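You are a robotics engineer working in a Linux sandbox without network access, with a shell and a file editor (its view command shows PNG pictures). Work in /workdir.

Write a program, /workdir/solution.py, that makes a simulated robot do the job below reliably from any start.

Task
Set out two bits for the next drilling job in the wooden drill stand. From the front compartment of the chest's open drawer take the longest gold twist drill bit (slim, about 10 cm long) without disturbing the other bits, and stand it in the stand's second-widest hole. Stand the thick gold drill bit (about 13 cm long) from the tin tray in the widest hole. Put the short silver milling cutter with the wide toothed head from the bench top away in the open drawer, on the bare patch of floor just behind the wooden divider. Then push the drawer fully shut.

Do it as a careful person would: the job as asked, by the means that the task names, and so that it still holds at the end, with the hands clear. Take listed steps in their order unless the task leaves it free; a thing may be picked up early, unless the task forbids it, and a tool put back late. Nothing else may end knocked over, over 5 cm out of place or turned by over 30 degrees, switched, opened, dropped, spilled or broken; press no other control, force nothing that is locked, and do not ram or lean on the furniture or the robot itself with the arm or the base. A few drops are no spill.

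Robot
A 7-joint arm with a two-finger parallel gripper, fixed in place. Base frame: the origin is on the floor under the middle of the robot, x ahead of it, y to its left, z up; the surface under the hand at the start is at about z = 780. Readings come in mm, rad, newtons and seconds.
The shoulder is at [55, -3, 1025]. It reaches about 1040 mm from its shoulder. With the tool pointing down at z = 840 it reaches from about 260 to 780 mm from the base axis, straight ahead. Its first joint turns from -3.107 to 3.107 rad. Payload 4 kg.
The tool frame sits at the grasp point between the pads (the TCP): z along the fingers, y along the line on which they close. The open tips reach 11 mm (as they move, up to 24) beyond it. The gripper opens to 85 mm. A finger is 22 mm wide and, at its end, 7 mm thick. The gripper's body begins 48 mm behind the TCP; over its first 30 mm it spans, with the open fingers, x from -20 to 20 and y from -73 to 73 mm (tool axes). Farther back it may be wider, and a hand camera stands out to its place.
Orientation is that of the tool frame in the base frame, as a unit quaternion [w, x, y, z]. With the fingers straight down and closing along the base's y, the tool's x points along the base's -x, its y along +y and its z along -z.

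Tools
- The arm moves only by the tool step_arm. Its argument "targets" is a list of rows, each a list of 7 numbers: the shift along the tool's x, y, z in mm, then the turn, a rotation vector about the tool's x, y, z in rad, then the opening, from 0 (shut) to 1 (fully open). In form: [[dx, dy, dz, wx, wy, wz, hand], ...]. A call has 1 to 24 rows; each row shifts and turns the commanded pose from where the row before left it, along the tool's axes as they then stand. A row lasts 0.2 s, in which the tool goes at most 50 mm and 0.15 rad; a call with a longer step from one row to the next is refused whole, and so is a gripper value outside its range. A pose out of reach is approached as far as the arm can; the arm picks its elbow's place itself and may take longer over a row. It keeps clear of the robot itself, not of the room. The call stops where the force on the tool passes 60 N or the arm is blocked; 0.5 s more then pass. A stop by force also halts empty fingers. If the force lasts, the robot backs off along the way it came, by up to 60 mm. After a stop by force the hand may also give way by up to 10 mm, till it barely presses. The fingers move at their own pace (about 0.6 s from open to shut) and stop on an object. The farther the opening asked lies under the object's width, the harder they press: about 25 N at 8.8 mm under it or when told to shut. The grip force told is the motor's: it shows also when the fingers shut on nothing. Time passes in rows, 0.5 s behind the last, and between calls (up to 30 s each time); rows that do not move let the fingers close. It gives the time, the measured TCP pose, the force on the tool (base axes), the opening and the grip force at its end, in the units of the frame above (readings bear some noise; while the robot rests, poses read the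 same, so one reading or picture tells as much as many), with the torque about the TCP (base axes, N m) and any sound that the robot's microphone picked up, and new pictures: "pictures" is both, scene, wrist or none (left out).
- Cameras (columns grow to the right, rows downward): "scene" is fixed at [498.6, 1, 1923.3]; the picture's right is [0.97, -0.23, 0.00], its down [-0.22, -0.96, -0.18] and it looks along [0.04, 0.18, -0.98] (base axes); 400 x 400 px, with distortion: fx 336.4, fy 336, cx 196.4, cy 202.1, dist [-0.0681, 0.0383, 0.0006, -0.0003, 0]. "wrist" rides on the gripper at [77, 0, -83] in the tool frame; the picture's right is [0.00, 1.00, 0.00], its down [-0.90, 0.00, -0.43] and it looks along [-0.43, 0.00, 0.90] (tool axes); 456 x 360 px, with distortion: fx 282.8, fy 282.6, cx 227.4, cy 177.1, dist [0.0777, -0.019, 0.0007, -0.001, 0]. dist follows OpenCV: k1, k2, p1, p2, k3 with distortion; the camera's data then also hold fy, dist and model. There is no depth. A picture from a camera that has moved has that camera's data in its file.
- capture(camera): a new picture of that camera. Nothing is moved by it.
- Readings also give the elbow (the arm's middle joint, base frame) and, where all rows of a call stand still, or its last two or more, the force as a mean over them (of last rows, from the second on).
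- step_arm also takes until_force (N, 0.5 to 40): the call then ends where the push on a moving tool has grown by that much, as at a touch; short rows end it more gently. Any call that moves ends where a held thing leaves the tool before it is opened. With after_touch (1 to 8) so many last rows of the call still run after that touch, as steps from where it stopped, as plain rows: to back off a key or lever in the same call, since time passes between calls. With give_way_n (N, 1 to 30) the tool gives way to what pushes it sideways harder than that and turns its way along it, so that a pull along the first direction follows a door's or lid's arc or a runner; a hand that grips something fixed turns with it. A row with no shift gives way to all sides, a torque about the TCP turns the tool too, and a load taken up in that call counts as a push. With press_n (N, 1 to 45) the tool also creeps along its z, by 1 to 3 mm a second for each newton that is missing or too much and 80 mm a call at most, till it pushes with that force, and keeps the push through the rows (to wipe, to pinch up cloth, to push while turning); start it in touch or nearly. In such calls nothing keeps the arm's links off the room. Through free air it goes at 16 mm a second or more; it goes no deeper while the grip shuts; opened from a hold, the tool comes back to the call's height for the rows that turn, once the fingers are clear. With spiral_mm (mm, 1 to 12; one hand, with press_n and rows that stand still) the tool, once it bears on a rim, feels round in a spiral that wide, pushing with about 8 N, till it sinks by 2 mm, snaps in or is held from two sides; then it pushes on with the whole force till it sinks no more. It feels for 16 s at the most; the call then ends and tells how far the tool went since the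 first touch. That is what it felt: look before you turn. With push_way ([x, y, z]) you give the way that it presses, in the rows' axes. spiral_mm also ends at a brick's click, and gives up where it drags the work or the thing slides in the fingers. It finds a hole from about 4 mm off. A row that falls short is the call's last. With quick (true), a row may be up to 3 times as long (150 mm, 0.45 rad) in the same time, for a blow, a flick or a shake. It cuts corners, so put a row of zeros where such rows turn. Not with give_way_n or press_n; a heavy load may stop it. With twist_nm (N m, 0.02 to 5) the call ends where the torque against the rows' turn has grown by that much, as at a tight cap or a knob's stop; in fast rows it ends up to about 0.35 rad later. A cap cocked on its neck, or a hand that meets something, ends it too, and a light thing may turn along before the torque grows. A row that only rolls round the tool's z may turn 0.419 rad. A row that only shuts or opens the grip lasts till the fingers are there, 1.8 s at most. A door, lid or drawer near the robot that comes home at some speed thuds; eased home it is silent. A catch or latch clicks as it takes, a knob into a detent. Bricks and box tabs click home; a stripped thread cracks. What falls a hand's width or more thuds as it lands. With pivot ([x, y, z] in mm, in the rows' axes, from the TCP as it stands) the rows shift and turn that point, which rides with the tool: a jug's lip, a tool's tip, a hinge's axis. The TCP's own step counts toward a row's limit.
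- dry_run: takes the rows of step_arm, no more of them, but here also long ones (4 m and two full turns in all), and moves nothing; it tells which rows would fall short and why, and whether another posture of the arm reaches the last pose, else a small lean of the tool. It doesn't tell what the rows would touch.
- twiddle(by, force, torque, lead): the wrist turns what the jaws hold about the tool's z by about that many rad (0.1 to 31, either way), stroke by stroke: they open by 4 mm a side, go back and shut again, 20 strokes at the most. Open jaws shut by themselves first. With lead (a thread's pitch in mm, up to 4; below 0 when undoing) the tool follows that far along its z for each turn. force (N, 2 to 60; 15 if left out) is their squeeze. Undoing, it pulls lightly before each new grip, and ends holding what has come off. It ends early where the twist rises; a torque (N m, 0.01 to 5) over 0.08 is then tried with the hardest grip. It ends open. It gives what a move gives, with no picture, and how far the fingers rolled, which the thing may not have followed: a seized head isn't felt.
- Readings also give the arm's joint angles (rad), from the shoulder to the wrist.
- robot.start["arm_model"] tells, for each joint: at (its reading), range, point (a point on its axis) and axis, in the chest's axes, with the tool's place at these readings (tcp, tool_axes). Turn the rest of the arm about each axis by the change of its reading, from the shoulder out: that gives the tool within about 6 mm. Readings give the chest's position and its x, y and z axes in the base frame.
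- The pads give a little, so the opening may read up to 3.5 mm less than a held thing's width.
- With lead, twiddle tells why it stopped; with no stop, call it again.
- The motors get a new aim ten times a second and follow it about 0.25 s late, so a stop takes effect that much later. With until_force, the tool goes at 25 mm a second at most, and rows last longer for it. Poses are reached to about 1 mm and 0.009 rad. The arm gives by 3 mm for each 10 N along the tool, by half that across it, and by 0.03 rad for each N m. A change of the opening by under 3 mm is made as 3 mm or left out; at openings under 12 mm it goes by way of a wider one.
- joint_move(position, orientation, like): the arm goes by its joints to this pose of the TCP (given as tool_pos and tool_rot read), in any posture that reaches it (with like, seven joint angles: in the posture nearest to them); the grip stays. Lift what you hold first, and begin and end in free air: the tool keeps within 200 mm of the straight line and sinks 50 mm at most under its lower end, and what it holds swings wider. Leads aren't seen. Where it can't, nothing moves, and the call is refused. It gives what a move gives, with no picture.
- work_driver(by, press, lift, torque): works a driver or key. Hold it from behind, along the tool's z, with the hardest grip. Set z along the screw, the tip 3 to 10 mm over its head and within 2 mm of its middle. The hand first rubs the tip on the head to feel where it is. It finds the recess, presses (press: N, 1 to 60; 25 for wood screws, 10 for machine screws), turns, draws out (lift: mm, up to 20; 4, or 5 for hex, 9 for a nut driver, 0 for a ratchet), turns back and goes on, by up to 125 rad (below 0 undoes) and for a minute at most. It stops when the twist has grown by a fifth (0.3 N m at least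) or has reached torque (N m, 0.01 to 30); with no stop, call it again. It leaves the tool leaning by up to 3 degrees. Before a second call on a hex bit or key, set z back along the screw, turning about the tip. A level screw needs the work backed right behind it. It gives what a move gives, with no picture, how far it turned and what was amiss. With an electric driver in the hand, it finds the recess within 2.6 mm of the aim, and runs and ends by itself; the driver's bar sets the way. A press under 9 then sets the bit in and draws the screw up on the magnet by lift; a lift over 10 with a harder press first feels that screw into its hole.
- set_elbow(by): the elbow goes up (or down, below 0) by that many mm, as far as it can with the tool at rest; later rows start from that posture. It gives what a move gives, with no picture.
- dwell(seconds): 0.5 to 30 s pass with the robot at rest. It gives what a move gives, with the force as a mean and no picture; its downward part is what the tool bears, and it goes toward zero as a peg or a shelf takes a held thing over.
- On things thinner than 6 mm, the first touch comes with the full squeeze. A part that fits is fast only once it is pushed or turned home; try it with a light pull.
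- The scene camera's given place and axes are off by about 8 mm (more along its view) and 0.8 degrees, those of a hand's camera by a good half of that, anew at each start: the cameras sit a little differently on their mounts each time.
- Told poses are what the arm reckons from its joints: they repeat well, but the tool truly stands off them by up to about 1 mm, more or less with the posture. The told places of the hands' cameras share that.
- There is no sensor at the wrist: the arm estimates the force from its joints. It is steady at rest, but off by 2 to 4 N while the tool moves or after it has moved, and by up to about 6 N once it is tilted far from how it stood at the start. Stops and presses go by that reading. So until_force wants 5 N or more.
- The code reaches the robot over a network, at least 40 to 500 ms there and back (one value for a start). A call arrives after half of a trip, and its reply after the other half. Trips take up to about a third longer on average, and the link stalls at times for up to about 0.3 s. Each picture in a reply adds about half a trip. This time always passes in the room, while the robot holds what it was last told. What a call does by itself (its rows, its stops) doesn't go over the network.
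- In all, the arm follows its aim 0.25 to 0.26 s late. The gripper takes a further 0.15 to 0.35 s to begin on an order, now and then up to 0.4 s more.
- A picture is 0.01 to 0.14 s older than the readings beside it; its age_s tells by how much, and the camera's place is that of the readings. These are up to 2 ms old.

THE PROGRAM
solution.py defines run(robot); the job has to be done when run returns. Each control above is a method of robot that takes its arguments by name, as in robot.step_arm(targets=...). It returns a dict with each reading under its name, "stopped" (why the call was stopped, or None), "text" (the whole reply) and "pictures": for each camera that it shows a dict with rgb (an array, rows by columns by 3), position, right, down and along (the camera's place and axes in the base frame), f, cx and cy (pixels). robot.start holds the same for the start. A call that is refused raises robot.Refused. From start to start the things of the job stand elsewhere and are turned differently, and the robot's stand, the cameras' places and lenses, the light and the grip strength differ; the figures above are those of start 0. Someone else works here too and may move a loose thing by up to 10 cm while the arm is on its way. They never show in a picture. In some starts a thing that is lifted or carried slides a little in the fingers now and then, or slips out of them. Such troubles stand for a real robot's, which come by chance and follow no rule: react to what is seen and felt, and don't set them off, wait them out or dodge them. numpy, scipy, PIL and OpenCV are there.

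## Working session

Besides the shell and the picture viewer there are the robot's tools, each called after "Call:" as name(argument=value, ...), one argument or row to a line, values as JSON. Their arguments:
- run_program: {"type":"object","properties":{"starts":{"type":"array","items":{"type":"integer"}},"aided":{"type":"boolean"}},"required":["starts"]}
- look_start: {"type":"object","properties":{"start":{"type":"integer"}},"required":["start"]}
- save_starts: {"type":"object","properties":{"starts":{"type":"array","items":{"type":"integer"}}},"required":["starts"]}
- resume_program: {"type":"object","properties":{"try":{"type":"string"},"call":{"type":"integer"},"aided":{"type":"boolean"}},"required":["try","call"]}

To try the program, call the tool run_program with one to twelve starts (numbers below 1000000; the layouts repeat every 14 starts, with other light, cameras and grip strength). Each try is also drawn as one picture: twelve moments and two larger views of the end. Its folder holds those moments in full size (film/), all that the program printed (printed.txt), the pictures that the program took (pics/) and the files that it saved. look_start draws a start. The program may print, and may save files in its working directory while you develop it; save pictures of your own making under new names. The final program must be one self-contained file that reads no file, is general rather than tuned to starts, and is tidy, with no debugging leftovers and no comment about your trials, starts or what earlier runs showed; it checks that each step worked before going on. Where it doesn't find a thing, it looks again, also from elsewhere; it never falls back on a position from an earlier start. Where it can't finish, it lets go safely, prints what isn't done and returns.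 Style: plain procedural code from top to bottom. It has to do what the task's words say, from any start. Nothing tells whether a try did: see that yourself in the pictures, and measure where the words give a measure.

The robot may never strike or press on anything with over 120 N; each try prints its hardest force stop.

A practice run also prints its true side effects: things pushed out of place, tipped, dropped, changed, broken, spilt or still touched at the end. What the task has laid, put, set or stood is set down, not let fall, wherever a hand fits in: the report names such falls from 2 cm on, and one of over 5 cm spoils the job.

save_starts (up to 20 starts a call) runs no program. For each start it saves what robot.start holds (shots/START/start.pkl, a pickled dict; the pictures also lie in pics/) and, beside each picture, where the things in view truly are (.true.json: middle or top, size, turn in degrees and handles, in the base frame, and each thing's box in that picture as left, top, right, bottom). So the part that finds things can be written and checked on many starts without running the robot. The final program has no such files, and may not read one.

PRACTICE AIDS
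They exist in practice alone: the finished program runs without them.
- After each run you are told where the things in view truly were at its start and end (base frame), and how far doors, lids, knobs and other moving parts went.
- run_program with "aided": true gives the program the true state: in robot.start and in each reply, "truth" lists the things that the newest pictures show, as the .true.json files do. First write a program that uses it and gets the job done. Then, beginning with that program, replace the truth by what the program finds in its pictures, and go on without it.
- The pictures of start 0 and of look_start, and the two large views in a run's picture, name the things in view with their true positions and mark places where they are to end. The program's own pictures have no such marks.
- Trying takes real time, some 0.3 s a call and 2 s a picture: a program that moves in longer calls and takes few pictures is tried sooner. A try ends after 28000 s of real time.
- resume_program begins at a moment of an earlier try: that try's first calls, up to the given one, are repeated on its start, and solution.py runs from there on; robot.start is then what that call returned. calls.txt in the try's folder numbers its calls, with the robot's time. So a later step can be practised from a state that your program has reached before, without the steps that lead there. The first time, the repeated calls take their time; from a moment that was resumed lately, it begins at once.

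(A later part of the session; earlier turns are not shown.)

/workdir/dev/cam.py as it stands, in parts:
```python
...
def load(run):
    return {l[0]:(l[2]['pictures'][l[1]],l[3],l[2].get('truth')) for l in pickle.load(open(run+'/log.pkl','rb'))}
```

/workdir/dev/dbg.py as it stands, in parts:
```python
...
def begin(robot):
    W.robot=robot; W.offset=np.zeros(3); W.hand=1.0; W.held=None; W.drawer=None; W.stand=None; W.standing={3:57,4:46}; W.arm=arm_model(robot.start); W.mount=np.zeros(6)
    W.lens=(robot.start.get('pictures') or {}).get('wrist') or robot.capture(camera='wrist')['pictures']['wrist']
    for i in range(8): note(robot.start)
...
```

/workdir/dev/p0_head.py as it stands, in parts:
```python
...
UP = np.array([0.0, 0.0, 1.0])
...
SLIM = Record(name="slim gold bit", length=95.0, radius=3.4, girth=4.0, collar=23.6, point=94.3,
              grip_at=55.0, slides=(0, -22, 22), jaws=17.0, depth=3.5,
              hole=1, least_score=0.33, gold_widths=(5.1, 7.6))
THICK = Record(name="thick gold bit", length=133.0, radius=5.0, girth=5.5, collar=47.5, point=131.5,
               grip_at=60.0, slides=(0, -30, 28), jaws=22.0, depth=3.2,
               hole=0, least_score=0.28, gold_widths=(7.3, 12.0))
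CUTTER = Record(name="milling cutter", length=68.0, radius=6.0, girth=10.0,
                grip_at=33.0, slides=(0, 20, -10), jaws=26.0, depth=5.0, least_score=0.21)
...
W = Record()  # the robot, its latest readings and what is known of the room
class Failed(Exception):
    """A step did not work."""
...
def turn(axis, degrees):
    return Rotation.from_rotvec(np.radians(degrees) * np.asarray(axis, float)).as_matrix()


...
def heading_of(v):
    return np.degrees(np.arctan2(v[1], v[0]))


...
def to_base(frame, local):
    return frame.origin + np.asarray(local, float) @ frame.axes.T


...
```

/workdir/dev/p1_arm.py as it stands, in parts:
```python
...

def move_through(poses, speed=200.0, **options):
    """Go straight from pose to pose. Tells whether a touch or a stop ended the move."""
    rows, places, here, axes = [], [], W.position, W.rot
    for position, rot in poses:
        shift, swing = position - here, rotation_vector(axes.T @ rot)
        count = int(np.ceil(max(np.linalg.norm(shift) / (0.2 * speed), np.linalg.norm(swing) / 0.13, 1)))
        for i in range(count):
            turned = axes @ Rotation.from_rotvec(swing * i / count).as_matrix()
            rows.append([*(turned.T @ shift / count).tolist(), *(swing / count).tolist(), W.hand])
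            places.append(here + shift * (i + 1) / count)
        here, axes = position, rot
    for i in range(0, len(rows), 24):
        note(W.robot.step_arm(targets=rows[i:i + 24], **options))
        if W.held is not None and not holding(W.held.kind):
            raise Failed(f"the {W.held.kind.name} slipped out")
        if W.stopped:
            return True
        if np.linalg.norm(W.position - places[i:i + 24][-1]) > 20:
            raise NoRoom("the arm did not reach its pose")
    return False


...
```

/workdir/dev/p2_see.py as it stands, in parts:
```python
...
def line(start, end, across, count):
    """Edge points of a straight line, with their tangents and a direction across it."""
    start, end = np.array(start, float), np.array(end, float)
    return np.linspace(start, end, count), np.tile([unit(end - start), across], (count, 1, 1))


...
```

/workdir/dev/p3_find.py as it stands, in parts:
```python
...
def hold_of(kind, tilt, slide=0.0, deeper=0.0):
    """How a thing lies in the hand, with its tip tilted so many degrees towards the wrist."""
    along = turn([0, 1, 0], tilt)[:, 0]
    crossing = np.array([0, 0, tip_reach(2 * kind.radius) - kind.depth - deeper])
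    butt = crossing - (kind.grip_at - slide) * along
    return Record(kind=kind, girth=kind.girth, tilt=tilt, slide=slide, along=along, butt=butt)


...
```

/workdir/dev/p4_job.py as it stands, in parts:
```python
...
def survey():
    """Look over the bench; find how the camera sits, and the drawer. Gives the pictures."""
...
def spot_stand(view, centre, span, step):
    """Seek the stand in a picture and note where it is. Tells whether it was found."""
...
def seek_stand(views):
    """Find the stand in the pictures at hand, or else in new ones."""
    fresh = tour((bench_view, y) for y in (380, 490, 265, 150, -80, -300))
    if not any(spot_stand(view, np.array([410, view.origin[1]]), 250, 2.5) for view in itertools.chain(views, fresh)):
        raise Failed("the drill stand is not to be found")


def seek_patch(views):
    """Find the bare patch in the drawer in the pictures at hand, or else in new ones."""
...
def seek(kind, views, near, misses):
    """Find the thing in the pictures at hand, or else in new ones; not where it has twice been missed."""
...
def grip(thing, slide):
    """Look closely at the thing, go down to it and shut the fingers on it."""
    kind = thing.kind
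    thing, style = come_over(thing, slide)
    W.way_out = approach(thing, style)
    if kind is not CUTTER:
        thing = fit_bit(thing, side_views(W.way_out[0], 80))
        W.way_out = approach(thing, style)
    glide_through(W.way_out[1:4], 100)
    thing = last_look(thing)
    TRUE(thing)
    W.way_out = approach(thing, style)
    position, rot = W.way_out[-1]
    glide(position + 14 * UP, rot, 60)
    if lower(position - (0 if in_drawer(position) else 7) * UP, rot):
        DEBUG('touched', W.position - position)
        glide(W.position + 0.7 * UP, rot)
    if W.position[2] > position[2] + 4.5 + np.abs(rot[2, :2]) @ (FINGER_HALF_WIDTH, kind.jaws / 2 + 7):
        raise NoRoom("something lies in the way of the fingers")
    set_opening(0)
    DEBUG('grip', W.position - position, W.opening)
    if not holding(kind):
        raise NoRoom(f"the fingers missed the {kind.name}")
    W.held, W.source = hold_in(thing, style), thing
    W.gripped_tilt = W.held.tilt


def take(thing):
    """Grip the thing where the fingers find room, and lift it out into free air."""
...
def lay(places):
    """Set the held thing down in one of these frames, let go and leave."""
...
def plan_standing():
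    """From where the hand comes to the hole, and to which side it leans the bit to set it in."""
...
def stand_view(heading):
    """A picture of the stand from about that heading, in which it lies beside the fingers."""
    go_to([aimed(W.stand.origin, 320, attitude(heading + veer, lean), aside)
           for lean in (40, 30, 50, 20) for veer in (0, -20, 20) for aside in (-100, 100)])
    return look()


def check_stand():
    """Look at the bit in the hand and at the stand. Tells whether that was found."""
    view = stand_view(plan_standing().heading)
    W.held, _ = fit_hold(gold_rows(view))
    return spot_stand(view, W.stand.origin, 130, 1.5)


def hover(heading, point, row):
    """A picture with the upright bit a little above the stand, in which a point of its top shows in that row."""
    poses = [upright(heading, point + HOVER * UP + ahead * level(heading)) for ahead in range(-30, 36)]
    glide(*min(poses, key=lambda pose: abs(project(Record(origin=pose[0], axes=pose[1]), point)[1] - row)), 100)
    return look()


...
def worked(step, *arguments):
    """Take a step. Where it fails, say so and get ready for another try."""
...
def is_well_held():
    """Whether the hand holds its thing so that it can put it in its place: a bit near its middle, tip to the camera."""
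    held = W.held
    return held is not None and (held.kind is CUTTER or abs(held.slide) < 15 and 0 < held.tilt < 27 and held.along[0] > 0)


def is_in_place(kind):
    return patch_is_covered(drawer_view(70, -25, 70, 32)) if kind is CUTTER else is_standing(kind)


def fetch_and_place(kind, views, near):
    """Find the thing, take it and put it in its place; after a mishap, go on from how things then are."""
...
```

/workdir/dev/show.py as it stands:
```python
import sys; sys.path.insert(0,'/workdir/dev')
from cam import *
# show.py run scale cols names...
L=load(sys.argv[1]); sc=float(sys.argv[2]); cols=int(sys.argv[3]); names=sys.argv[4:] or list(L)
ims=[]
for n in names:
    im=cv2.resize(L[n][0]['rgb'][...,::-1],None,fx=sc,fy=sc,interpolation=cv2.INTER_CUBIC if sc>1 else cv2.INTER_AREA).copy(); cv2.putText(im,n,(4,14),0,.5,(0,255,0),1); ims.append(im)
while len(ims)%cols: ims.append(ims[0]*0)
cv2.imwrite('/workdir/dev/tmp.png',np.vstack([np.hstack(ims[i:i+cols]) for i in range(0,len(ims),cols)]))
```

```bash
cd /workdir; python3 - <<'E'
def sub(f,a,b):
    t=open(f).read(); assert t.count(a)==1,(f,a,t.count(a)); open(f,'w').write(t.replace(a,b))
sub('dev/p0_head.py',"slides=(0, -22, 22),","slides=(0, -22, 22, 42, -30),")
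sub('dev/p0_head.py',"slides=(0, -30, 28),","slides=(0, -30, 28, 46, -56),")
sub('dev/p4_job.py',"    W.gripped_tilt = W.held.tilt\n","    W.gripped_tilt, W.gripped_opening = W.held.tilt, W.opening\n")
sub('dev/p1_arm.py',"def move_through(poses",'''def is_loose():
    """Whether the fingers have closed further since they gripped, as they do when a thing slides out to their very ends."""
    return W.opening < W.gripped_opening - 0.4


def move_through(poses''')
sub('dev/p4_job.py','''in which a point of its top shows in that row."""
''','''in which a point of its top shows in that row."""
    if is_loose():
        raise Failed("the bit has slid to the ends of the fingers")
''')
sub('dev/p4_job.py','''a bit near its middle, tip to the camera."""
    held = W.held
    return held is not None and (held.kind is CUTTER or abs(held.slide) < 15 and 0 < held.tilt < 27 and held.along[0] > 0)
''','''a bit near its middle, tip to the camera."""
    held = W.held
    if held is None or held.kind is CUTTER:
        return held is not None
    return abs(held.slide) < 15 and 0 < held.tilt < 27 and held.along[0] > 0 and not is_loose()
''')
E
cat > dev/x7.py <<'E'

# ---- DEV: go on in 049_start5611 with the thick bit slid in the fingers, or dropped
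def _run(robot):
    begin(robot); W.way_out=[]; W.hand=0.0
    W.mount=np.array([-0.45,-1.63,1.57,0.02,0.34,0.43])
    W.drawer=Record(origin=np.array([522,150.8,1139.]),axes=turn(UP,0),out=235.0)
    W.stand=Record(origin=np.array([431,403,820.]),axes=turn(UP,-90)); W.standing[1]=65.0
    near=W.position
    if W.opening>6:
        W.held=hold_of(THICK,10.7); W.gripped_tilt,W.gripped_opening=10.7,10.1
        W.source=Record(kind=THICK,origin=np.array([634,-162,789.]),axes=turn(UP,-84))
        print(worked(stand_bit), is_well_held(), worked(set_aside)); near=W.position
    print('in place',is_in_place(THICK))
    fetch_and_place(THICK, [], near)
    print('thick done')
E
dev/build.sh p0_head.py p1_arm.py p2_see.py p3_find.py p4_job.py dbg.py x7.py
```

```text
1741 ../solution.py
```

Call:
resume_program(
  try="049_start5611",
  call=70,
)

```text
start 5611: the program ran to its end; ended at 161 s after 4 calls; force stops 0; side effects: dull drill was dropped, not set down; picture: runs/053_start5611/film.png
truly, at the start (base frame, mm): 6.8 mm twist drill bit middle [606.0, 211.0, 1015.0], turned -42.0 degrees; 8 mm hole of the drill stand top [430.0, 370.0, 790.0], turned -90.0 degrees; used 10 mm twist drill bit middle [634.0, -162.0, 789.0], turned -84.0 degrees; 10 mm hole of the drill stand top [430.0, 340.0, 790.0], turned -90.0 degrees; T-slot mill middle [480.0, 85.0, 788.0], turned -121.0 degrees; drill drawer back compartment top [722.0, 122.0, 1005.0], turned -90.0 degrees; drill drawer middle [689.0, 150.0, 1051.0], slid to 232.0 (shut 0.0, open 285.0); 5 mm twist drill bit middle [430.0, 430.0, 833.0], turned -142.0 degrees
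truly, at the end (base frame, mm): 6.8 mm twist drill bit middle [431.0, 374.0, 837.0], turned 152.0 degrees; 8 mm hole of the drill stand top [432.0, 373.0, 790.0], turned -90.0 degrees; used 10 mm twist drill bit middle [595.0, 629.0, 785.0], turned 53.0 degrees; 10 mm hole of the drill stand top [432.0, 343.0, 790.0], turned -90.0 degrees; drill drawer back compartment top [722.0, 122.0, 1005.0], turned -90.0 degrees; drill drawer middle [689.0, 150.0, 1051.0], slid to 232.0 (shut 0.0, open 285.0); centre drill middle [648.0, 207.0, 1008.0], turned 14.0 degrees; 5 mm twist drill bit middle [431.0, 433.0, 833.0], turned -146.0 degrees; end mill middle [630.0, 175.0, 1010.0], turned 10.0 degrees; corner rounding mill middle [618.0, 159.0, 1012.0], turned 11.0 degrees; drill stand middle [431.0, 403.0, 800.0], turned -90.0 degrees; roughing end mill middle [742.0, 200.0, 1010.0], turned 1.0 degrees; stub drill bit middle [610.0, 112.0, 1013.0], turned 7.0 degrees; wooden tube middle [668.0, 128.0, 1016.0], turned 33.0 degrees; reamer middle [750.0, 191.0, 1009.0], turned -179.0 degrees; roughing end mill middle [738.0, 179.0, 1010.0], turned 1.0 degrees
truly, parts that move: drill drawer slides from 0 (shut) to 285 (open) mm: 232 at the start, 232 to 232 on the way, 232 at the end; parts scale tare button slides from 0 (shut) to 2 (open) mm: -0 at the start, -0 to -0 on the way, -0 at the end; caliper slider slides from 0 (shut) to 140 (open) mm: 0 at the start, 0 to 0 on the way, 0 at the end
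A try failed because the thick gold bit slipped out.
Traceback (most recent call last):
AttributeError: 'NoneType' object has no attribute 'kind'
```

Call:
resume_program(
  try="049_start5611",
  call=111,
)

```text
start 5611: the program ran to its end; ended at 397 s after 85 calls; force stops 0; side effects: none; picture: runs/054_start5611/film.png
truly, at the start (base frame, mm): 6.8 mm twist drill bit middle [606.0, 211.0, 1015.0], turned -42.0 degrees; 8 mm hole of the drill stand top [430.0, 370.0, 790.0], turned -90.0 degrees; used 10 mm twist drill bit middle [634.0, -162.0, 789.0], turned -84.0 degrees; 10 mm hole of the drill stand top [430.0, 340.0, 790.0], turned -90.0 degrees; T-slot mill middle [480.0, 85.0, 788.0], turned -121.0 degrees; drill drawer back compartment top [722.0, 122.0, 1005.0], turned -90.0 degrees; drill drawer middle [689.0, 150.0, 1051.0], slid to 232.0 (shut 0.0, open 285.0); 5 mm twist drill bit middle [430.0, 430.0, 833.0], turned -142.0 degrees
truly, at the end (base frame, mm): 6.8 mm twist drill bit middle [430.0, 373.0, 837.0], turned 144.0 degrees; 8 mm hole of the drill stand top [431.0, 372.0, 790.0], turned -90.0 degrees; used 10 mm twist drill bit middle [431.0, 342.0, 856.0], turned -94.0 degrees; 10 mm hole of the drill stand top [431.0, 342.0, 790.0], turned -90.0 degrees; T-slot mill middle [480.0, 85.0, 788.0], turned -121.0 degrees; drill drawer back compartment top [755.0, 122.0, 1005.0], turned -90.0 degrees; drill drawer middle [722.0, 150.0, 1051.0], slid to 198.9 (shut 0.0, open 285.0); 5 mm twist drill bit middle [431.0, 432.0, 833.0], turned -145.0 degrees; drill stand middle [431.0, 402.0, 800.0], turned -90.0 degrees; 4 mm twist drill bit middle [431.0, 462.0, 827.0], turned -93.0 degrees; corner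 rounding mill middle [651.0, 160.0, 1012.0], turned 11.0 degrees; end mill middle [663.0, 176.0, 1010.0], turned 10.0 degrees; stub drill bit middle [642.0, 112.0, 1013.0], turned 8.0 degrees; digital caliper middle [670.0, 445.0, 784.0], turned -90.0 degrees; spotting drill middle [649.0, 87.0, 1009.0], turned -1.0 degrees; centre drill middle [669.0, 96.0, 1008.0], turned 2.0 degrees
truly, parts that move: drill drawer slides from 0 (shut) to 285 (open) mm: 232 at the start, 198.9 to 232 on the way, 198.9 at the end; parts scale tare button slides from 0 (shut) to 2 (open) mm: -0 at the start, -0 to -0 on the way, -0 at the end; caliper slider slides from 0 (shut) to 140 (open) mm: 0 at the start, 0 to 0 on the way, 0 at the end
in place False
thick done
```

```bash
cd /workdir; cat runs/054_start5611/debug.txt | cut -c1-220; echo; cat runs/053_start5611/debug.txt | cut -c1-200 | head -12
```

```text
  232 stand 0.64 [431.06 404.86 820.  ] -89.7 0.94
  232 stands 20 0.0
in place False
  236 recognise thick gold bit 0.55 [554.48 332.93 787.  ]
  236    gold 8.25 [3. 7.]
  236    shank [(0.55, 1.07), (0.52, 0.23)]
  239 plan {'slide': 0, 'about': 180, 'lean': -10, 'side': 0, 'shift': array([-80.,   0.,   0.]), 'unlean': 0, 'cost': np.float64(4.8)} 17 [0.79 0.59 0.   1.28 0.18 1.29 1.4 ]
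  246 recognise thick gold bit 0.69 [554.33 330.11 787.  ]
  246    gold 8.25 [ 1. -2.]
  246    shank [(0.69, 1.47), (0.59, 0.17)]
  253 fit 2 [-0.43  1.76 -2.62 -1.44  0.22  4.8 ] 0.79
  257 last look 0.74 [4.2  0.6  0.02] 0.0
  257 fit 1 [0.71 0.31 0.   0.42 0.   4.91] 0.53
  260 touched [-0.65  0.33  0.67]
  263 grip [-0.15  0.33  1.37] 10.1
  274 aside 372.0 -163.2 82.0
  274 lay {'slide': 0, 'about': 180, 'lean': np.float64(-10.220436671614081), 'side': 0, 'shift': array([0., 0., 0.]), 'unlean': 0, 'cost': np.float64(0.0)} 20 [-0.67  0.17  0.    1.95 -0.21  1.01 -1.57] -135.0
  284 laid [0.34 0.56 0.13]
  297 stand 0.64 [431.37 404.74 820.  ] -89.6 0.94
  297 stands 20 0.0
  305 recognise thick gold bit 0.52 [ 372.46 -161.56  787.  ]
  305    gold 8.75 [ 0. -1.]
  305    shank [(0.52, 1.92), (0.49, 0.06)]
  307 plan {'slide': 0, 'about': 0, 'lean': -10, 'side': 0, 'shift': array([0., 0., 0.]), 'unlean': 12, 'cost': np.float64(0.36)} 20 [-0.53  0.18  0.    1.91 -0.04  1.04  1.34]
  310 recognise thick gold bit 0.69 [ 403.57 -130.45  787.  ]
  310    gold 8.0 [-1. -1.]
  310    shank [(0.69, 0.06), (0.65, 1.95)]
  317 fit 2 [ 0.61 -0.08 -1.41 -0.03 -0.13  5.2 ] 0.81
  321 last look 0.76 [-3.6  -0.    0.01] 0.0
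  321 fit 1 [-0.13  0.23  0.   -0.3   0.    5.13] 0.6
  324 touched [ 0.01  0.97 -0.63]
  326 grip [-0.09  0.77 -0.43] 10.1
  345 hold [261.5  69.5] [11.06 -1.   -0.18] [ 0.39 -0.2  -0.26  0.45] 10.13
  345 stand 0.41 [431.26 403.96 820.  ] -89.6 0.95
  345 standing 0 -15.0 8 [ 1.44  0.67  0.    2.19 -1.49 -1.36  0.28]
  365 hole [-0.93  0.47] 5.26 1.0 1.17 [-2.5  1. ]
  368 butt -1.75 3.08 0.0 0.0
  372 hold [263.5  76.5 315.2] [12.08 -2.42  0.08] [ 0.4  -0.48 -0.07  0.12  1.05] 10.13
  372 hold [263.5   69.09 315.2 ] [11.44 -0.96  0.2 ] [-0.65  0.23  0.05  0.29  0.07] 10.13
  372 top -0.11 0.76
  375 hole [-0.06  0.14] 5.28 1.0 1.15 [-1.5  0.5]
  380 over 3 [-0.39  0.63  3.24]
  385 entered [0.1  2.89 1.15] [ 0.45 -1.35 -3.25] None
  386 depth 0.0 7.45 [0.2 2.1 2.3]
  388 depth -1.5 7.04 [1.4 1.  1.6]
  392 depth 1.5 29.21 [0.8 1.5 1.9]
  397 stands 20 1.0
thick done

  147 hold [251.5  63.5] [21.57  5.58 -0.03] [ 0.07 -0.02 -0.05  1.88] 10.7
  147 stand 0.37 [431.71 404.18 820.  ] -89.6 0.96
  147 standing -5 -15.0 6 [ 1.39  0.56  0.    2.07 -1.68 -1.2   0.55]
  160 STOP stopped in row 23: the held thing left the tool; the commanded pose is now the measured one [ 471.85  471.53 1202.73]
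  160 SOUND heard: thud
A try failed because the thick gold bit slipped out.
Traceback (most recent call last):
  File "solution.py", line 1722, in run
    try: _run(robot)
         ~~~~^^^^^^^
  File "solution.py", line 1738, in _run
    print(worked(stand_bit), is_well_held(), worked(set_aside)); near=W.position
```

View /workdir/runs/054_start5611/film.png

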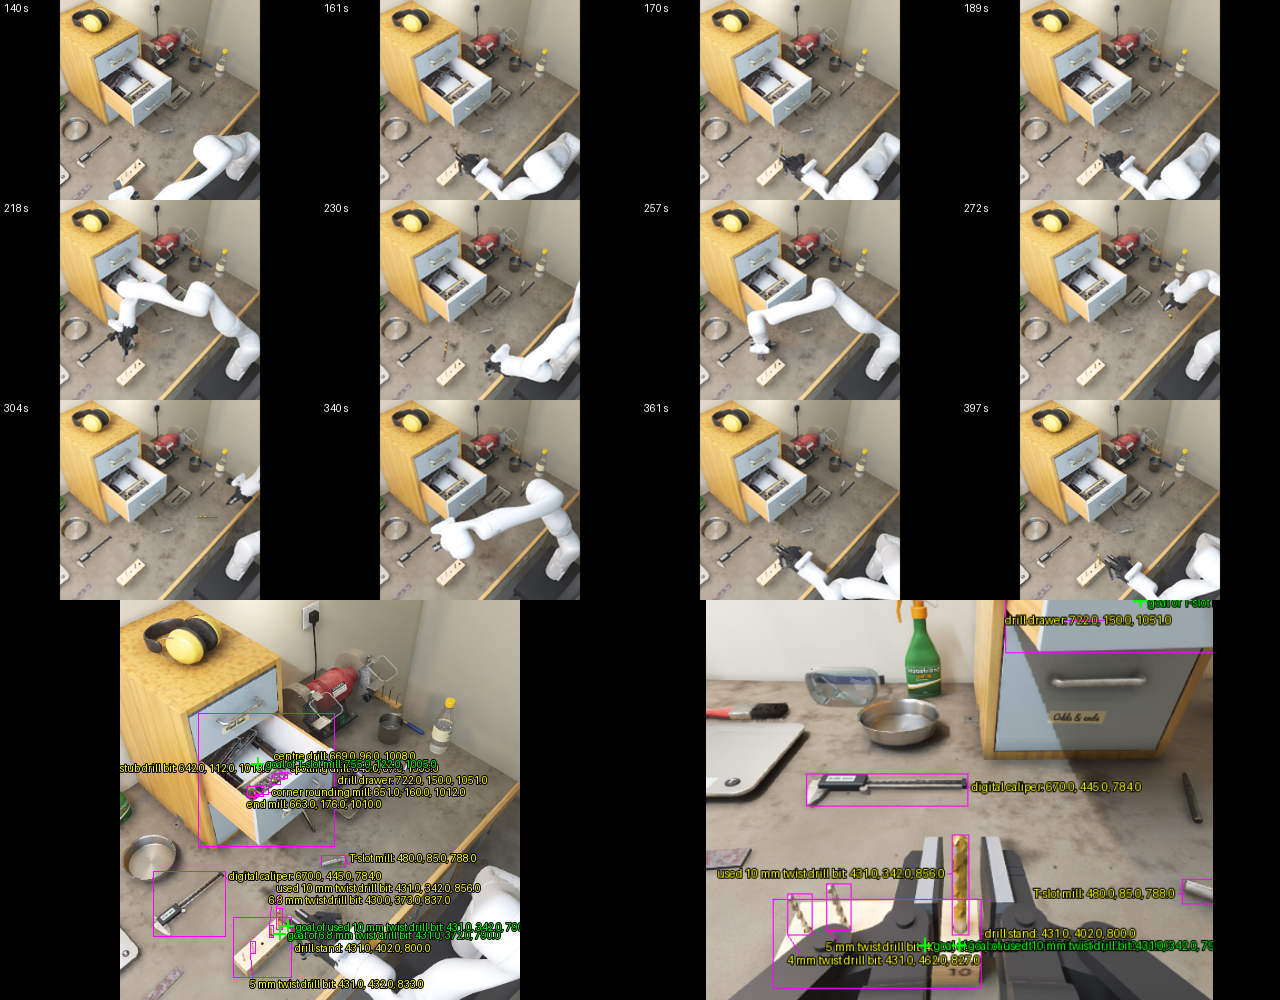

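```bash
cd /workdir; ls runs/054_start5611/film; head -3 runs/054_start5611/calls.txt; sed -n 108,114p runs/054_start5611/calls.txt; python3 - <<'E'
import glob,cv2,numpy as np
fs=sorted(f for f in glob.glob('/workdir/runs/054_start5611/film/*.png'))
sc=[f for f in fs if 'wrist' not in f][3:7]; print(sc)
ims=[]
for f in sc:
    i=cv2.imread(f); i=cv2.resize(i[80:280,60:280],None,fx=1.8,fy=1.8,interpolation=cv2.INTER_CUBIC); cv2.line(i,(0,190),(395,190),(255,0,255),1); cv2.line(i,(290,0),(290,360),(255,0,255),1); ims.append(i)
cv2.imwrite('/workdir/dev/tmp.png',np.hstack(ims))
E
```

```text
00_140s.png
01_161s.png
02_170s.png
03_189s.png
04_218s.png
05_230s.png
06_257s.png
07_272s.png
08_304s.png
09_340s.png
10_361s.png
11_397s.png
1 8.6 s joint_move
2 10.9 s step_arm
3 13.3 s set_elbow
108 208.6 s set_elbow
109 209.8 s step_arm
110 218.0 s step_arm
111 219.2 s step_arm
112 219.3 s capture
113 225.0 s step_arm
114 230.4 s step_arm
['/workdir/runs/054_start5611/film/03_189s.png', '/workdir/runs/054_start5611/film/04_218s.png', '/workdir/runs/054_start5611/film/05_230s.png', '/workdir/runs/054_start5611/film/06_257s.png']
```

View /workdir/dev/tmp.png

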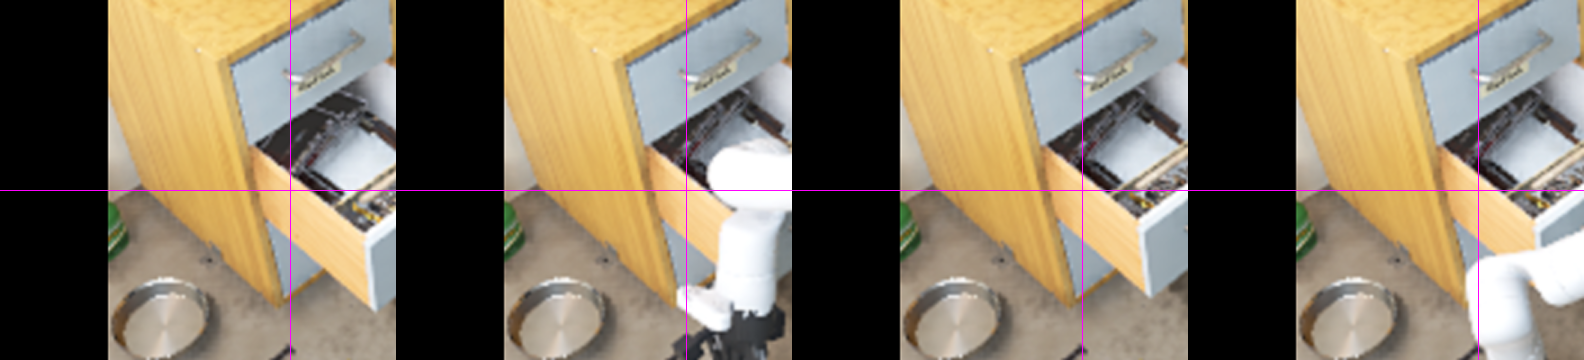

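```bash
cd /workdir; python3 - <<'E'
def sub(f,a,b):
    t=open(f).read(); assert t.count(a)==1,(f,a,t.count(a)); open(f,'w').write(t.replace(a,b))
sub('dev/p4_job.py','''    if is_loose():
        raise Failed("the bit has slid to the ends of the fingers")
''','''    check_grip()
''')
sub('dev/p4_job.py','''def check_stand():
    """Look at the bit in the hand and at the stand. Tells whether that was found."""
    view = stand_view(plan_standing().heading)
''','''def check_grip():
    if is_loose():
        raise Failed("the bit has slid to the ends of the fingers")


def check_stand():
    """Look at the bit in the hand and at the stand. Tells whether that was found."""
    view = stand_view(plan_standing().heading)
    check_grip()
''')
E
cat > dev/x8.py <<'E'

# ---- DEV: lay the thick bit against an end of the stand, then do the job with it
def _run(robot):
    begin(robot); W.way_out=[]
    bench_views, drawer_views = survey()
    seek_stand(bench_views[::-1]); seek_patch(drawer_views[::-1])
    own=THICK.slides; THICK.slides=(46,)
    take(seek(THICK,bench_views,to_base(W.drawer,(100,-300,0)),[])); THICK.slides=own
    W.held.girth=0.0
    spot_stand(stand_view(0),W.stand.origin,130,1.5)
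    h=heading_of(W.stand.axes[:,0])
    lay([Record(kind=THICK,origin=to_base(W.stand,(e*81.5,0,-35)),axes=turn(UP,h+s*90),cost=0.0) for e in(-1,1) for s in(-1,1)])
    print('laid against the stand'); near=W.position
    print('in place',is_in_place(THICK))
    fetch_and_place(THICK, [], near)
    print('thick done')
E
dev/build.sh p0_head.py p1_arm.py p2_see.py p3_find.py p4_job.py dbg.py x8.py
```

```text
1747 ../solution.py
```

Call:
run_program(
  starts=[5611,5605,5601,5608],
  aided=true,
)

```text
start 5611: the program ran to its end; ended at 246 s after 124 calls; force stops 0; side effects: none; picture: runs/055_start5611/film.png
truly, at the start (base frame, mm): 6.8 mm twist drill bit middle [606.0, 211.0, 1015.0], turned -42.0 degrees; 8 mm hole of the drill stand top [430.0, 370.0, 790.0], turned -90.0 degrees; used 10 mm twist drill bit middle [634.0, -162.0, 789.0], turned -84.0 degrees; 10 mm hole of the drill stand top [430.0, 340.0, 790.0], turned -90.0 degrees; T-slot mill middle [480.0, 85.0, 788.0], turned -121.0 degrees; drill drawer back compartment top [722.0, 122.0, 1005.0], turned -90.0 degrees; drill drawer middle [689.0, 150.0, 1051.0], slid to 232.0 (shut 0.0, open 285.0); 5 mm twist drill bit middle [430.0, 430.0, 833.0], turned -142.0 degrees
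truly, at the end (base frame, mm): 6.8 mm twist drill bit middle [606.0, 211.0, 1015.0], turned -42.0 degrees; 8 mm hole of the drill stand top [431.0, 372.0, 790.0], turned -90.0 degrees; used 10 mm twist drill bit middle [431.0, 342.0, 856.0], turned -90.0 degrees; 10 mm hole of the drill stand top [431.0, 342.0, 790.0], turned -90.0 degrees; T-slot mill middle [480.0, 85.0, 788.0], turned -121.0 degrees; drill drawer back compartment top [722.0, 122.0, 1005.0], turned -90.0 degrees; drill drawer middle [689.0, 150.0, 1051.0], slid to 232.0 (shut 0.0, open 285.0); 5 mm twist drill bit middle [431.0, 432.0, 833.0], turned -145.0 degrees; drill stand middle [431.0, 402.0, 800.0], turned -90.0 degrees; end mill middle [630.0, 175.0, 1010.0], turned 10.0 degrees; corner rounding mill middle [618.0, 159.0, 1012.0], turned 11.0 degrees; stub drill bit middle [610.0, 112.0, 1013.0], turned 7.0 degrees; digital caliper middle [670.0, 445.0, 784.0], turned -90.0 degrees; flat steel bar middle [535.0, 650.0, 782.0], turned -85.0 degrees; spotting drill middle [617.0, 87.0, 1009.0], turned -1.0 degrees; caliper slider middle [679.0, 512.0, 787.0], slid to 0.0 (shut 0.0, open 140.0)
truly, parts that move: drill drawer slides from 0 (shut) to 285 (open) mm: 232 at the start, 232 to 232 on the way, 232 at the end; left eye shield turns from 0 (shut) to 95 (open) degrees: -0 at the start, -0 to -0 on the way, -0 at the end; left tool rest slides from 0 (shut) to 14 (open) mm: 0 at the start, 0 to 0 on the way, 0 at the end; left tool rest knob turns from 0 (shut) to 90 (open) degrees: 0 at the start, 0 to 0 on the way, 0 at the end; parts scale tare button slides from 0 (shut) to 2 (open) mm: -0 at the start, -0 to -0 on the way, -0 at the end; caliper slider slides from 0 (shut) to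 140 (open) mm: 0 at the start, 0 to 0 on the way, 0 at the end
laid against the stand
in place False
A grip failed because the hand has no room at the thick gold bit.
A grip failed because the hand has no room at the thick gold bit.
A grip failed because the hand has no room at the thick gold bit.
thick done

start 5605: the program ran to its end; ended at 265 s after 123 calls; force stops 0; side effects: none; picture: runs/055_start5605/film.png
truly, at the start (base frame, mm): 6.8 mm twist drill bit middle [556.0, 311.0, 1015.0], turned -42.0 degrees; 8 mm hole of the drill stand top [367.0, 515.0, 790.0], turned 167.0 degrees; used 10 mm twist drill bit middle [584.0, -62.0, 789.0], turned -84.0 degrees; 10 mm hole of the drill stand top [338.0, 521.0, 790.0], turned 167.0 degrees; T-slot mill middle [355.0, 193.0, 788.0], turned -115.0 degrees; drill drawer back compartment top [672.0, 222.0, 1005.0], turned -90.0 degrees; drill drawer middle [639.0, 250.0, 1051.0], slid to 232.0 (shut 0.0, open 285.0); wooden cap middle [618.0, 162.0, 1017.0], turned 34.0 degrees; end mill middle [580.0, 275.0, 1010.0], turned 10.0 degrees; wooden tube middle [618.0, 228.0, 1016.0], turned 34.0 degrees; 3.5 mm twist drill bit middle [566.0, 315.0, 1007.0], turned 10.0 degrees; 5.5 mm twist drill bit middle [570.0, 328.0, 1008.0], turned 9.0 degrees; 9 mm twist drill bit middle [573.0, 339.0, 1015.0], turned -22.0 degrees; centre drill middle [597.0, 310.0, 1010.0], turned 11.0 degrees; 5.5 mm twist drill bit middle [569.0, 350.0, 1008.0], turned 4.0 degrees; rusty lathe tool bit middle [697.0, 154.0, 1009.0], turned -3.0 degrees
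truly, at the end (base frame, mm): 6.8 mm twist drill bit middle [556.0, 311.0, 1015.0], turned -42.0 degrees; 8 mm hole of the drill stand top [367.0, 515.0, 790.0], turned 167.0 degrees; used 10 mm twist drill bit middle [476.0, 490.0, 785.0], turned 77.0 degrees; 10 mm hole of the drill stand top [338.0, 521.0, 790.0], turned 167.0 degrees; T-slot mill middle [355.0, 193.0, 788.0], turned -115.0 degrees; drill drawer middle [639.0, 250.0, 1051.0], slid to 232.0 (shut 0.0, open 285.0); 5.5 mm twist drill bit middle [569.0, 350.0, 1008.0], turned 4.0 degrees; 9 mm twist drill bit middle [573.0, 339.0, 1015.0], turned -22.0 degrees; 5.5 mm twist drill bit middle [570.0, 328.0, 1008.0], turned 9.0 degrees; 3.5 mm twist drill bit middle [566.0, 315.0, 1007.0], turned 10.0 degrees; centre drill middle [597.0, 310.0, 1010.0], turned 11.0 degrees; 5 mm twist drill bit middle [425.0, 501.0, 833.0], turned 115.0 degrees; drill stand middle [396.0, 508.0, 800.0], turned 167.0 degrees; roughing end mill middle [692.0, 300.0, 1010.0], turned 1.0 degrees
truly, parts that move: drill drawer slides from 0 (shut) to 285 (open) mm: 232 at the start, 232 to 232 on the way, 232 at the end; left eye shield turns from 0 (shut) to 95 (open) degrees: -0 at the start, -0 to -0 on the way, -0 at the end; left tool rest slides from 0 (shut) to 14 (open) mm: 0 at the start, 0 to 0 on the way, 0 at the end; left tool rest knob turns from 0 (shut) to 90 (open) degrees: 0 at the start, 0 to 0 on the way, 0 at the end; caliper slider slides from 0 (shut) to 140 (open) mm: 0 at the start, 0 to 0 on the way, 0 at the end; hand tool drawer slides from 0 (shut) to 285 (open) mm: 0 at the start, 0 to 0 on the way, 0 at the end
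ick gold bit.
A grip failed because the hand has no room at the thick gold bit.
A grip failed because the hand has no room at the thick gold bit.
A try failed because the thick gold bit is not where it seemed to be.
A try failed because the thick gold bit is not where it seemed to be.
Traceback (most recent call last):
<run_path>.Failed: the thick gold bit is not to be found where it can be taken

start 5601: the program ran to its end; ended at 257 s after 118 calls; force stops 0; side effects: none; picture: runs/055_start5601/film.png
truly, at the start (base frame, mm): 6.8 mm twist drill bit middle [556.0, 311.0, 1015.0], turned -42.0 degrees; 8 mm hole of the drill stand top [380.0, 525.0, 790.0], turned 53.0 degrees; used 10 mm twist drill bit middle [584.0, -62.0, 789.0], turned -84.0 degrees; 10 mm hole of the drill stand top [398.0, 549.0, 790.0], turned 53.0 degrees; T-slot mill middle [371.0, 196.0, 788.0], turned 75.0 degrees; drill drawer back compartment top [672.0, 222.0, 1005.0], turned -90.0 degrees; drill drawer middle [639.0, 250.0, 1051.0], slid to 232.0 (shut 0.0, open 285.0); 4 mm twist drill bit middle [326.0, 453.0, 827.0], turned -128.0 degrees
truly, at the end (base frame, mm): 6.8 mm twist drill bit middle [556.0, 311.0, 1015.0], turned -42.0 degrees; 8 mm hole of the drill stand top [381.0, 523.0, 790.0], turned 52.0 degrees; used 10 mm twist drill bit middle [399.0, 547.0, 856.0], turned 52.0 degrees; 10 mm hole of the drill stand top [399.0, 547.0, 790.0], turned 52.0 degrees; T-slot mill middle [371.0, 196.0, 788.0], turned 75.0 degrees; drill drawer back compartment top [672.0, 222.0, 1005.0], turned -90.0 degrees; drill drawer middle [639.0, 250.0, 1051.0], slid to 232.0 (shut 0.0, open 285.0); 5 mm twist drill bit middle [344.0, 476.0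, 833.0], turned -2.0 degrees; 4 mm twist drill bit middle [326.0, 452.0, 827.0], turned 52.0 degrees; drill stand middle [363.0, 500.0, 800.0], turned 52.0 degrees; flat steel bar middle [485.0, 750.0, 782.0], turned -85.0 degrees; 4.5 mm twist drill bit middle [568.0, 366.0, 1007.0], turned 1.0 degrees; 3.5 mm twist drill bit middle [566.0, 361.0, 1007.0], turned 1.0 degrees; 5 mm twist drill bit middle [567.0, 357.0, 1007.0], turned 1.0 degrees; 5.5 mm twist drill bit middle [569.0, 350.0, 1008.0], turned 4.0 degrees; 3.5 mm twist drill bit middle [566.0, 345.0, 1007.0], turned 4.0 degrees
truly, parts that move: drill drawer slides from 0 (shut) to 285 (open) mm: 232 at the start, 232 to 232 on the way, 232 at the end; left eye shield turns from 0 (shut) to 95 (open) degrees: -0 at the start, -0 to -0 on the way, -0 at the end; left tool rest slides from 0 (shut) to 14 (open) mm: 0 at the start, 0 to 0 on the way, 0 at the end; caliper slider slides from 0 (shut) to 140 (open) mm: 0 at the start, 0 to 0 on the way, 0 at the end; parts scale tare button slides from 0 (shut) to 2 (open) mm: -0 at the start, -0 to -0 on the way, -0 at the end
laid against the stand
in place False
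A grip failed because the hand has no room at the thick gold bit.
A grip failed because the hand has no room at the thick gold bit.
A grip failed because the hand has no room at the thick gold bit.
thick done

start 5608: the program ran to its end; ended at 244 s after 117 calls; force stops 0; side effects: none; picture: runs/055_start5608/film.png
truly, at the start (base frame, mm): 6.8 mm twist drill bit middle [606.0, 211.0, 1015.0], turned -42.0 degrees; 8 mm hole of the drill stand top [418.0, 384.0, 790.0], turned -150.0 degrees; used 10 mm twist drill bit middle [634.0, -162.0, 789.0], turned -84.0 degrees; 10 mm hole of the drill stand top [392.0, 369.0, 790.0], turned -150.0 degrees; T-slot mill middle [422.0, 94.0, 788.0], turned 25.0 degrees; drill drawer middle [689.0, 150.0, 1051.0], slid to 232.0 (shut 0.0, open 285.0); corner rounding mill middle [618.0, 159.0, 1012.0], turned 11.0 degrees; end mill middle [630.0, 175.0, 1010.0], turned 10.0 degrees; 3.5 mm twist drill bit middle [616.0, 199.0, 1007.0], turned 11.0 degrees
truly, at the end (base frame, mm): 6.8 mm twist drill bit middle [606.0, 211.0, 1015.0], turned -42.0 degrees; 8 mm hole of the drill stand top [420.0, 386.0, 790.0], turned -150.0 degrees; used 10 mm twist drill bit middle [394.0, 371.0, 856.0], turned -150.0 degrees; 10 mm hole of the drill stand top [394.0, 371.0, 790.0], turned -150.0 degrees; T-slot mill middle [422.0, 94.0, 788.0], turned 25.0 degrees; drill drawer middle [689.0, 150.0, 1051.0], slid to 232.0 (shut 0.0, open 285.0); 5 mm twist drill bit middle [472.0, 416.0, 833.0], turned 155.0 degrees; drill stand middle [446.0, 401.0, 800.0], turned -150.0 degrees; 4 mm twist drill bit middle [498.0, 431.0, 827.0], turned -150.0 degrees; 4.5 mm twist drill bit middle [618.0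, 266.0, 1007.0], turned 1.0 degrees; 5 mm twist drill bit middle [617.0, 257.0, 1007.0], turned 1.0 degrees; 5.5 mm twist drill bit middle [619.0, 250.0, 1008.0], turned 4.0 degrees; 5.5 mm twist drill bit middle [618.0, 234.0, 1008.0], turned 9.0 degrees; 9 mm twist drill bit middle [623.0, 239.0, 1015.0], turned -22.0 degrees; 5.5 mm twist drill bit middle [620.0, 228.0, 1008.0], turned 9.0 degrees; 3.5 mm twist drill bit middle [616.0, 215.0, 1007.0], turned 10.0 degrees
truly, parts that move: drill drawer slides from 0 (shut) to 285 (open) mm: 232 at the start, 232 to 232 on the way, 232 at the end; left eye shield turns from 0 (shut) to 95 (open) degrees: -0 at the start, -0 to -0 on the way, -0 at the end; left tool rest slides from 0 (shut) to 14 (open) mm: 0 at the start, 0 to 0 on the way, 0 at the end; left tool rest knob turns from 0 (shut) to 90 (open) degrees: 0 at the start, 0 to 0 on the way, 0 at the end; parts scale tare button slides from 0 (shut) to 2 (open) mm: -0 at the start, -0 to -0 on the way, -0 at the end; caliper slider slides from 0 (shut) to 140 (open) mm: 0 at the start, 0 to 0 on the way, 0 at the end
laid against the stand
in place False
A grip failed because the hand has no room at the thick gold bit.
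A grip failed because the hand has no room at the thick gold bit.
A grip failed because the hand has no room at the thick gold bit.
thick done
```

```bash
cd /workdir; grep -v "^ *[0-9]* *shank" runs/055_start5605/debug.txt | cut -c1-180 | sed -n 14,60p; python3 - <<'E'
import pickle
L=pickle.load(open('/workdir/runs/055_start5605/log.pkl','rb')); print([(l[0],round(l[3]['time'])) for l in L])
E
```

```text
   59 touched [-0.06 -0.48 -0.94]
   61 grip [ 0.14 -0.48 -0.74] 10.0
   74 stand 0.68 [396.53 508.35 820.  ] 166.9 0.99
   74 lay {'slide': 46, 'about': 0, 'lean': np.float64(-10.189271578141518), 'side': 0, 'shift': array([0., 0., 0.]), 'unlean': 0, 'cost': np.float64(0.0)} 1 [0.87 0.92 0.   0.67 0
   88 laid [-0.36  0.32 -1.22]
laid against the stand
  100 stand 0.69 [397.05 508.02 820.  ] 167.1 1.0
  100 stands 20 0.0
in place False
  104 recognise thick gold bit 0.41 [485.85 530.9  787.  ]
  104    gold 7.0 [-1. -6.]
A grip failed because the hand has no room at the thick gold bit.
A grip failed because the hand has no room at the thick gold bit.
A grip failed because the hand has no room at the thick gold bit.
  112 plan {'slide': 46, 'about': 180, 'lean': 10, 'side': 0, 'shift': array([-40.  ,   0.02,   0.  ]), 'unlean': 0, 'cost': np.float64(4.400152639685356)} 1 [ 0.92  0.83  0.    0.
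  118 recognise thick gold bit 0.12 [459.87 474.9  787.  ]
A try failed because the thick gold bit is not where it seemed to be.
  124 recognise thick gold bit 0.45 [477.91 491.26 787.  ]
  124    gold 7.0 [ 0. -4.]
A grip failed because the hand has no room at the thick gold bit.
A grip failed because the hand has no room at the thick gold bit.
A grip failed because the hand has no room at the thick gold bit.
  132 plan {'slide': 46, 'about': 180, 'lean': 10, 'side': 0, 'shift': array([-40.  ,   0.02,   0.  ]), 'unlean': 0, 'cost': np.float64(4.400152639685356)} 1 [ 0.92  0.83  0.    0.
  137 recognise thick gold bit 0.12 [460.1  476.17 787.  ]
A try failed because the thick gold bit is not where it seemed to be.
  144 recognise thick gold bit 0.45 [478.31 491.68 787.  ]
  144    gold 7.5 [-1. -5.]
  149 recognise thick gold bit 0.22 [485.53 530.07 787.  ]
  154 recognise thick gold bit 0.66 [476.24 492.16 787.  ]
  154    gold 8.5 [-14.  -3.]
  160 recognise thick gold bit 0.22 [189.13 451.57 787.  ]
  164 recognise thick gold bit 0.24 [486.26 533.16 787.  ]
  172 recognise thick gold bit 0.39 [ 547.33  364.73 1015.  ]
  172    gold 5.5 [ 2. 25.]
  172 recognise thick gold bit 0.33 [ 593.2   285.03 1015.  ]
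  172    gold 8.25 [-25.  -6.]
  174 plan {'slide': 0, 'about': 180, 'lean': 10, 'side': 0, 'shift': array([-25.01, -29.99,   0.  ]), 'unlean': 10, 'cost': np.float64(4.85001904354228)} 14 [ 0.64  0.58  0.    0.
  179 recognise thick gold bit 0.24 [ 599.96  277.27 1015.  ]
  179 recognise thick gold bit 0.24 [ 599.96  277.27 1015.  ]
A try failed because the thick gold bit is not where it seemed to be.
  184 recognise thick gold bit 0.39 [ 589.39  283.29 1015.  ]
  184    gold 6.75 [-4.  2.]
  184 recognise thick gold bit 0.31 [ 589.24  365.94 1015.  ]
  184    gold 6.0 [-25.  -7.]
  184 recognise thick gold bit 0.23 [ 621.72  283.7  1015.  ]
  188 recognise thick gold bit 0.37 [ 547.33  364.73 1015.  ]
  188    gold 5.25 [ 2. 25.]
[('00_bench_view', 16), ('01_bench_view', 20), ('02_bench_view', 26), ('03_drawer_view', 31), ('04_drawer_view', 35), ('05_come_over', 45), ('06_side_views', 48), ('07_side_views', 51), ('08_last_look', 56), ('09_stand_view', 74), ('10_stand_view', 100), ('11_low_view', 104), ('12_come_over', 118), ('13_low_view', 124), ('14_come_over', 137), ('15_low_view', 144), ('16_low_view', 149), ('17_low_view', 154), ('18_low_view', 160), ('19_low_view', 164), ('20_drawer_view', 172), ('21_come_over', 179), ('22_drawer_view', 184), ('23_drawer_view', 188), ('24_drawer_view', 193), ('25_low_view', 199), ('26_low_view', 204), ('27_low_view', 208), ('28_low_view', 214), ('29_low_view', 221), ('30_low_view', 226), ('31_low_view', 230), ('32_low_view', 240), ('33_low_view', 244), ('34_bench_view', 250), ('35_bench_view', 256), ('36_bench_view', 265)]
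```

```bash
cd /workdir; python3 dev/show.py runs/055_start5605 0.85 4 11_low_view 12_come_over 13_low_view 17_low_view
```

```text
(no output)
```

View /workdir/dev/tmp.png

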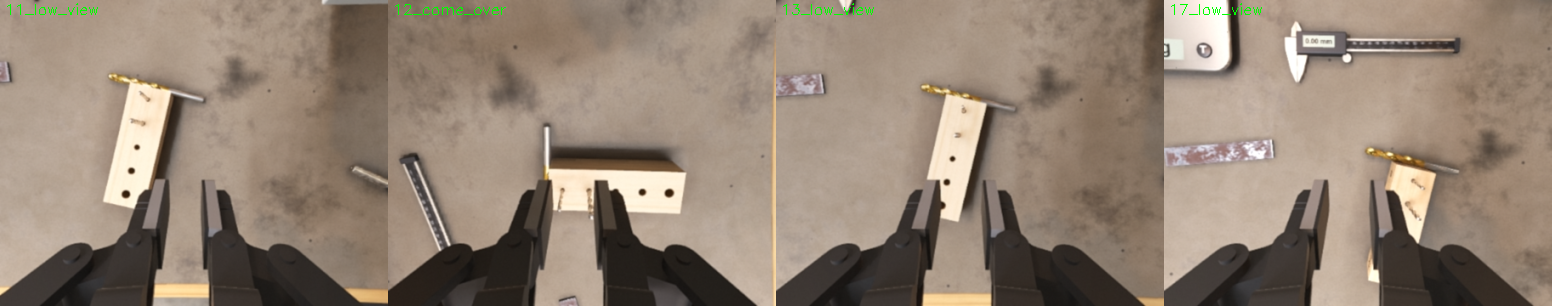

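```bash
cd /workdir; cat dev/lay.py | head -40; grep -n "def frames" -A5 dev/p4_job.py; grep -n "def free_of_hand" -A18 dev/p2_see.py
```

```text
import json,glob
class RR: Refused=Exception
def layout(s):
    r=RR(); r.start=pickle.load(open(f'/workdir/shots/{s}/start.pkl','rb')); begin(r); T={}
    for f in glob.glob(f'/workdir/runs/004_start{s}/log.pkl'):
        for l in pickle.load(open(f,'rb'))[:3]: T.update({t['name']:t for t in l[2]['truth']})
    for c in('wrist','scene'):
        tr=json.load(open(f'/workdir/shots/{s}/pics/000_{c}.true.json')); tr=tr if isinstance(tr,list) else tr.get('things',tr)
        T.update({t['name']:t for t in tr})
    W.drawer=Record(origin=np.array(T['drill drawer']['centre'])+[-164,0,88.],axes=np.eye(3),out=232.)
    for n,d in(('10 mm hole of the drill stand',60),('8 mm hole of the drill stand',30)):
        if n in T: R=turn(UP,T[n]['yaw']); W.stand=Record(origin=np.array(T[n]['top'])-d*R[:,0]+30*UP,axes=R)
    return T
175:def frames(pose, thing):
176-    """Whether the camera has both ends of the thing well within its picture in this pose."""
177-    ends = to_base(thing, [(s * (thing.kind.length / 2 + 12), 0, 0) for s in (-1, 1)])
178-    return (np.abs(project(Record(origin=pose[0], axes=pose[1]), ends) - (228, 150)) < (200, 140)).all()
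179-
180-
43:def free_of_hand(view, pixels):
44-    """Whether the pixels lie in the picture and show neither the hand nor what it holds."""
45-    half, reach, parts = view.opening / 2, tip_reach(view.opening), []
46-    for s in (-1, 1):
47-        finger = ((half - 1, reach + 1), (half + 8, reach + 1), (half + 15, reach - 8), (half + 15, -15), (half - 1, -15))
48-        link = ((half + 2, reach - 36), (half + 20, reach - 36), (20, -70), (72, -70))
49-        parts += [[(x, s * y, z) for x in (-wide, wide) for y, z in outline] for wide, outline in ((12, finger), (17, link))]
50-    if view.held is not None:
51-        ends = view.held.butt + np.outer((0, view.held.kind.length + 10), view.held.along)
52-        parts.append([end + (0, s * (view.held.kind.girth + 1), 0) for end in ends for s in (-1, 1)])
53-    mask = np.ones(view.colours.shape[:2], np.uint8)
54-    for part in parts:
55-        cv2.fillConvexPoly(mask, cv2.convexHull(project(view, to_base(view, part)).astype(np.int32)), 0)
56-    mask[:2] = mask[-2:] = mask[:, :2] = mask[:, -2:] = 0
57-    return sample(mask, pixels) > 0
58-
59-
60-def edge_marks(view, points, outward, reach, polarity=0):
61-    """Seek the edges that lie at the points, within so many pixels across them.
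```

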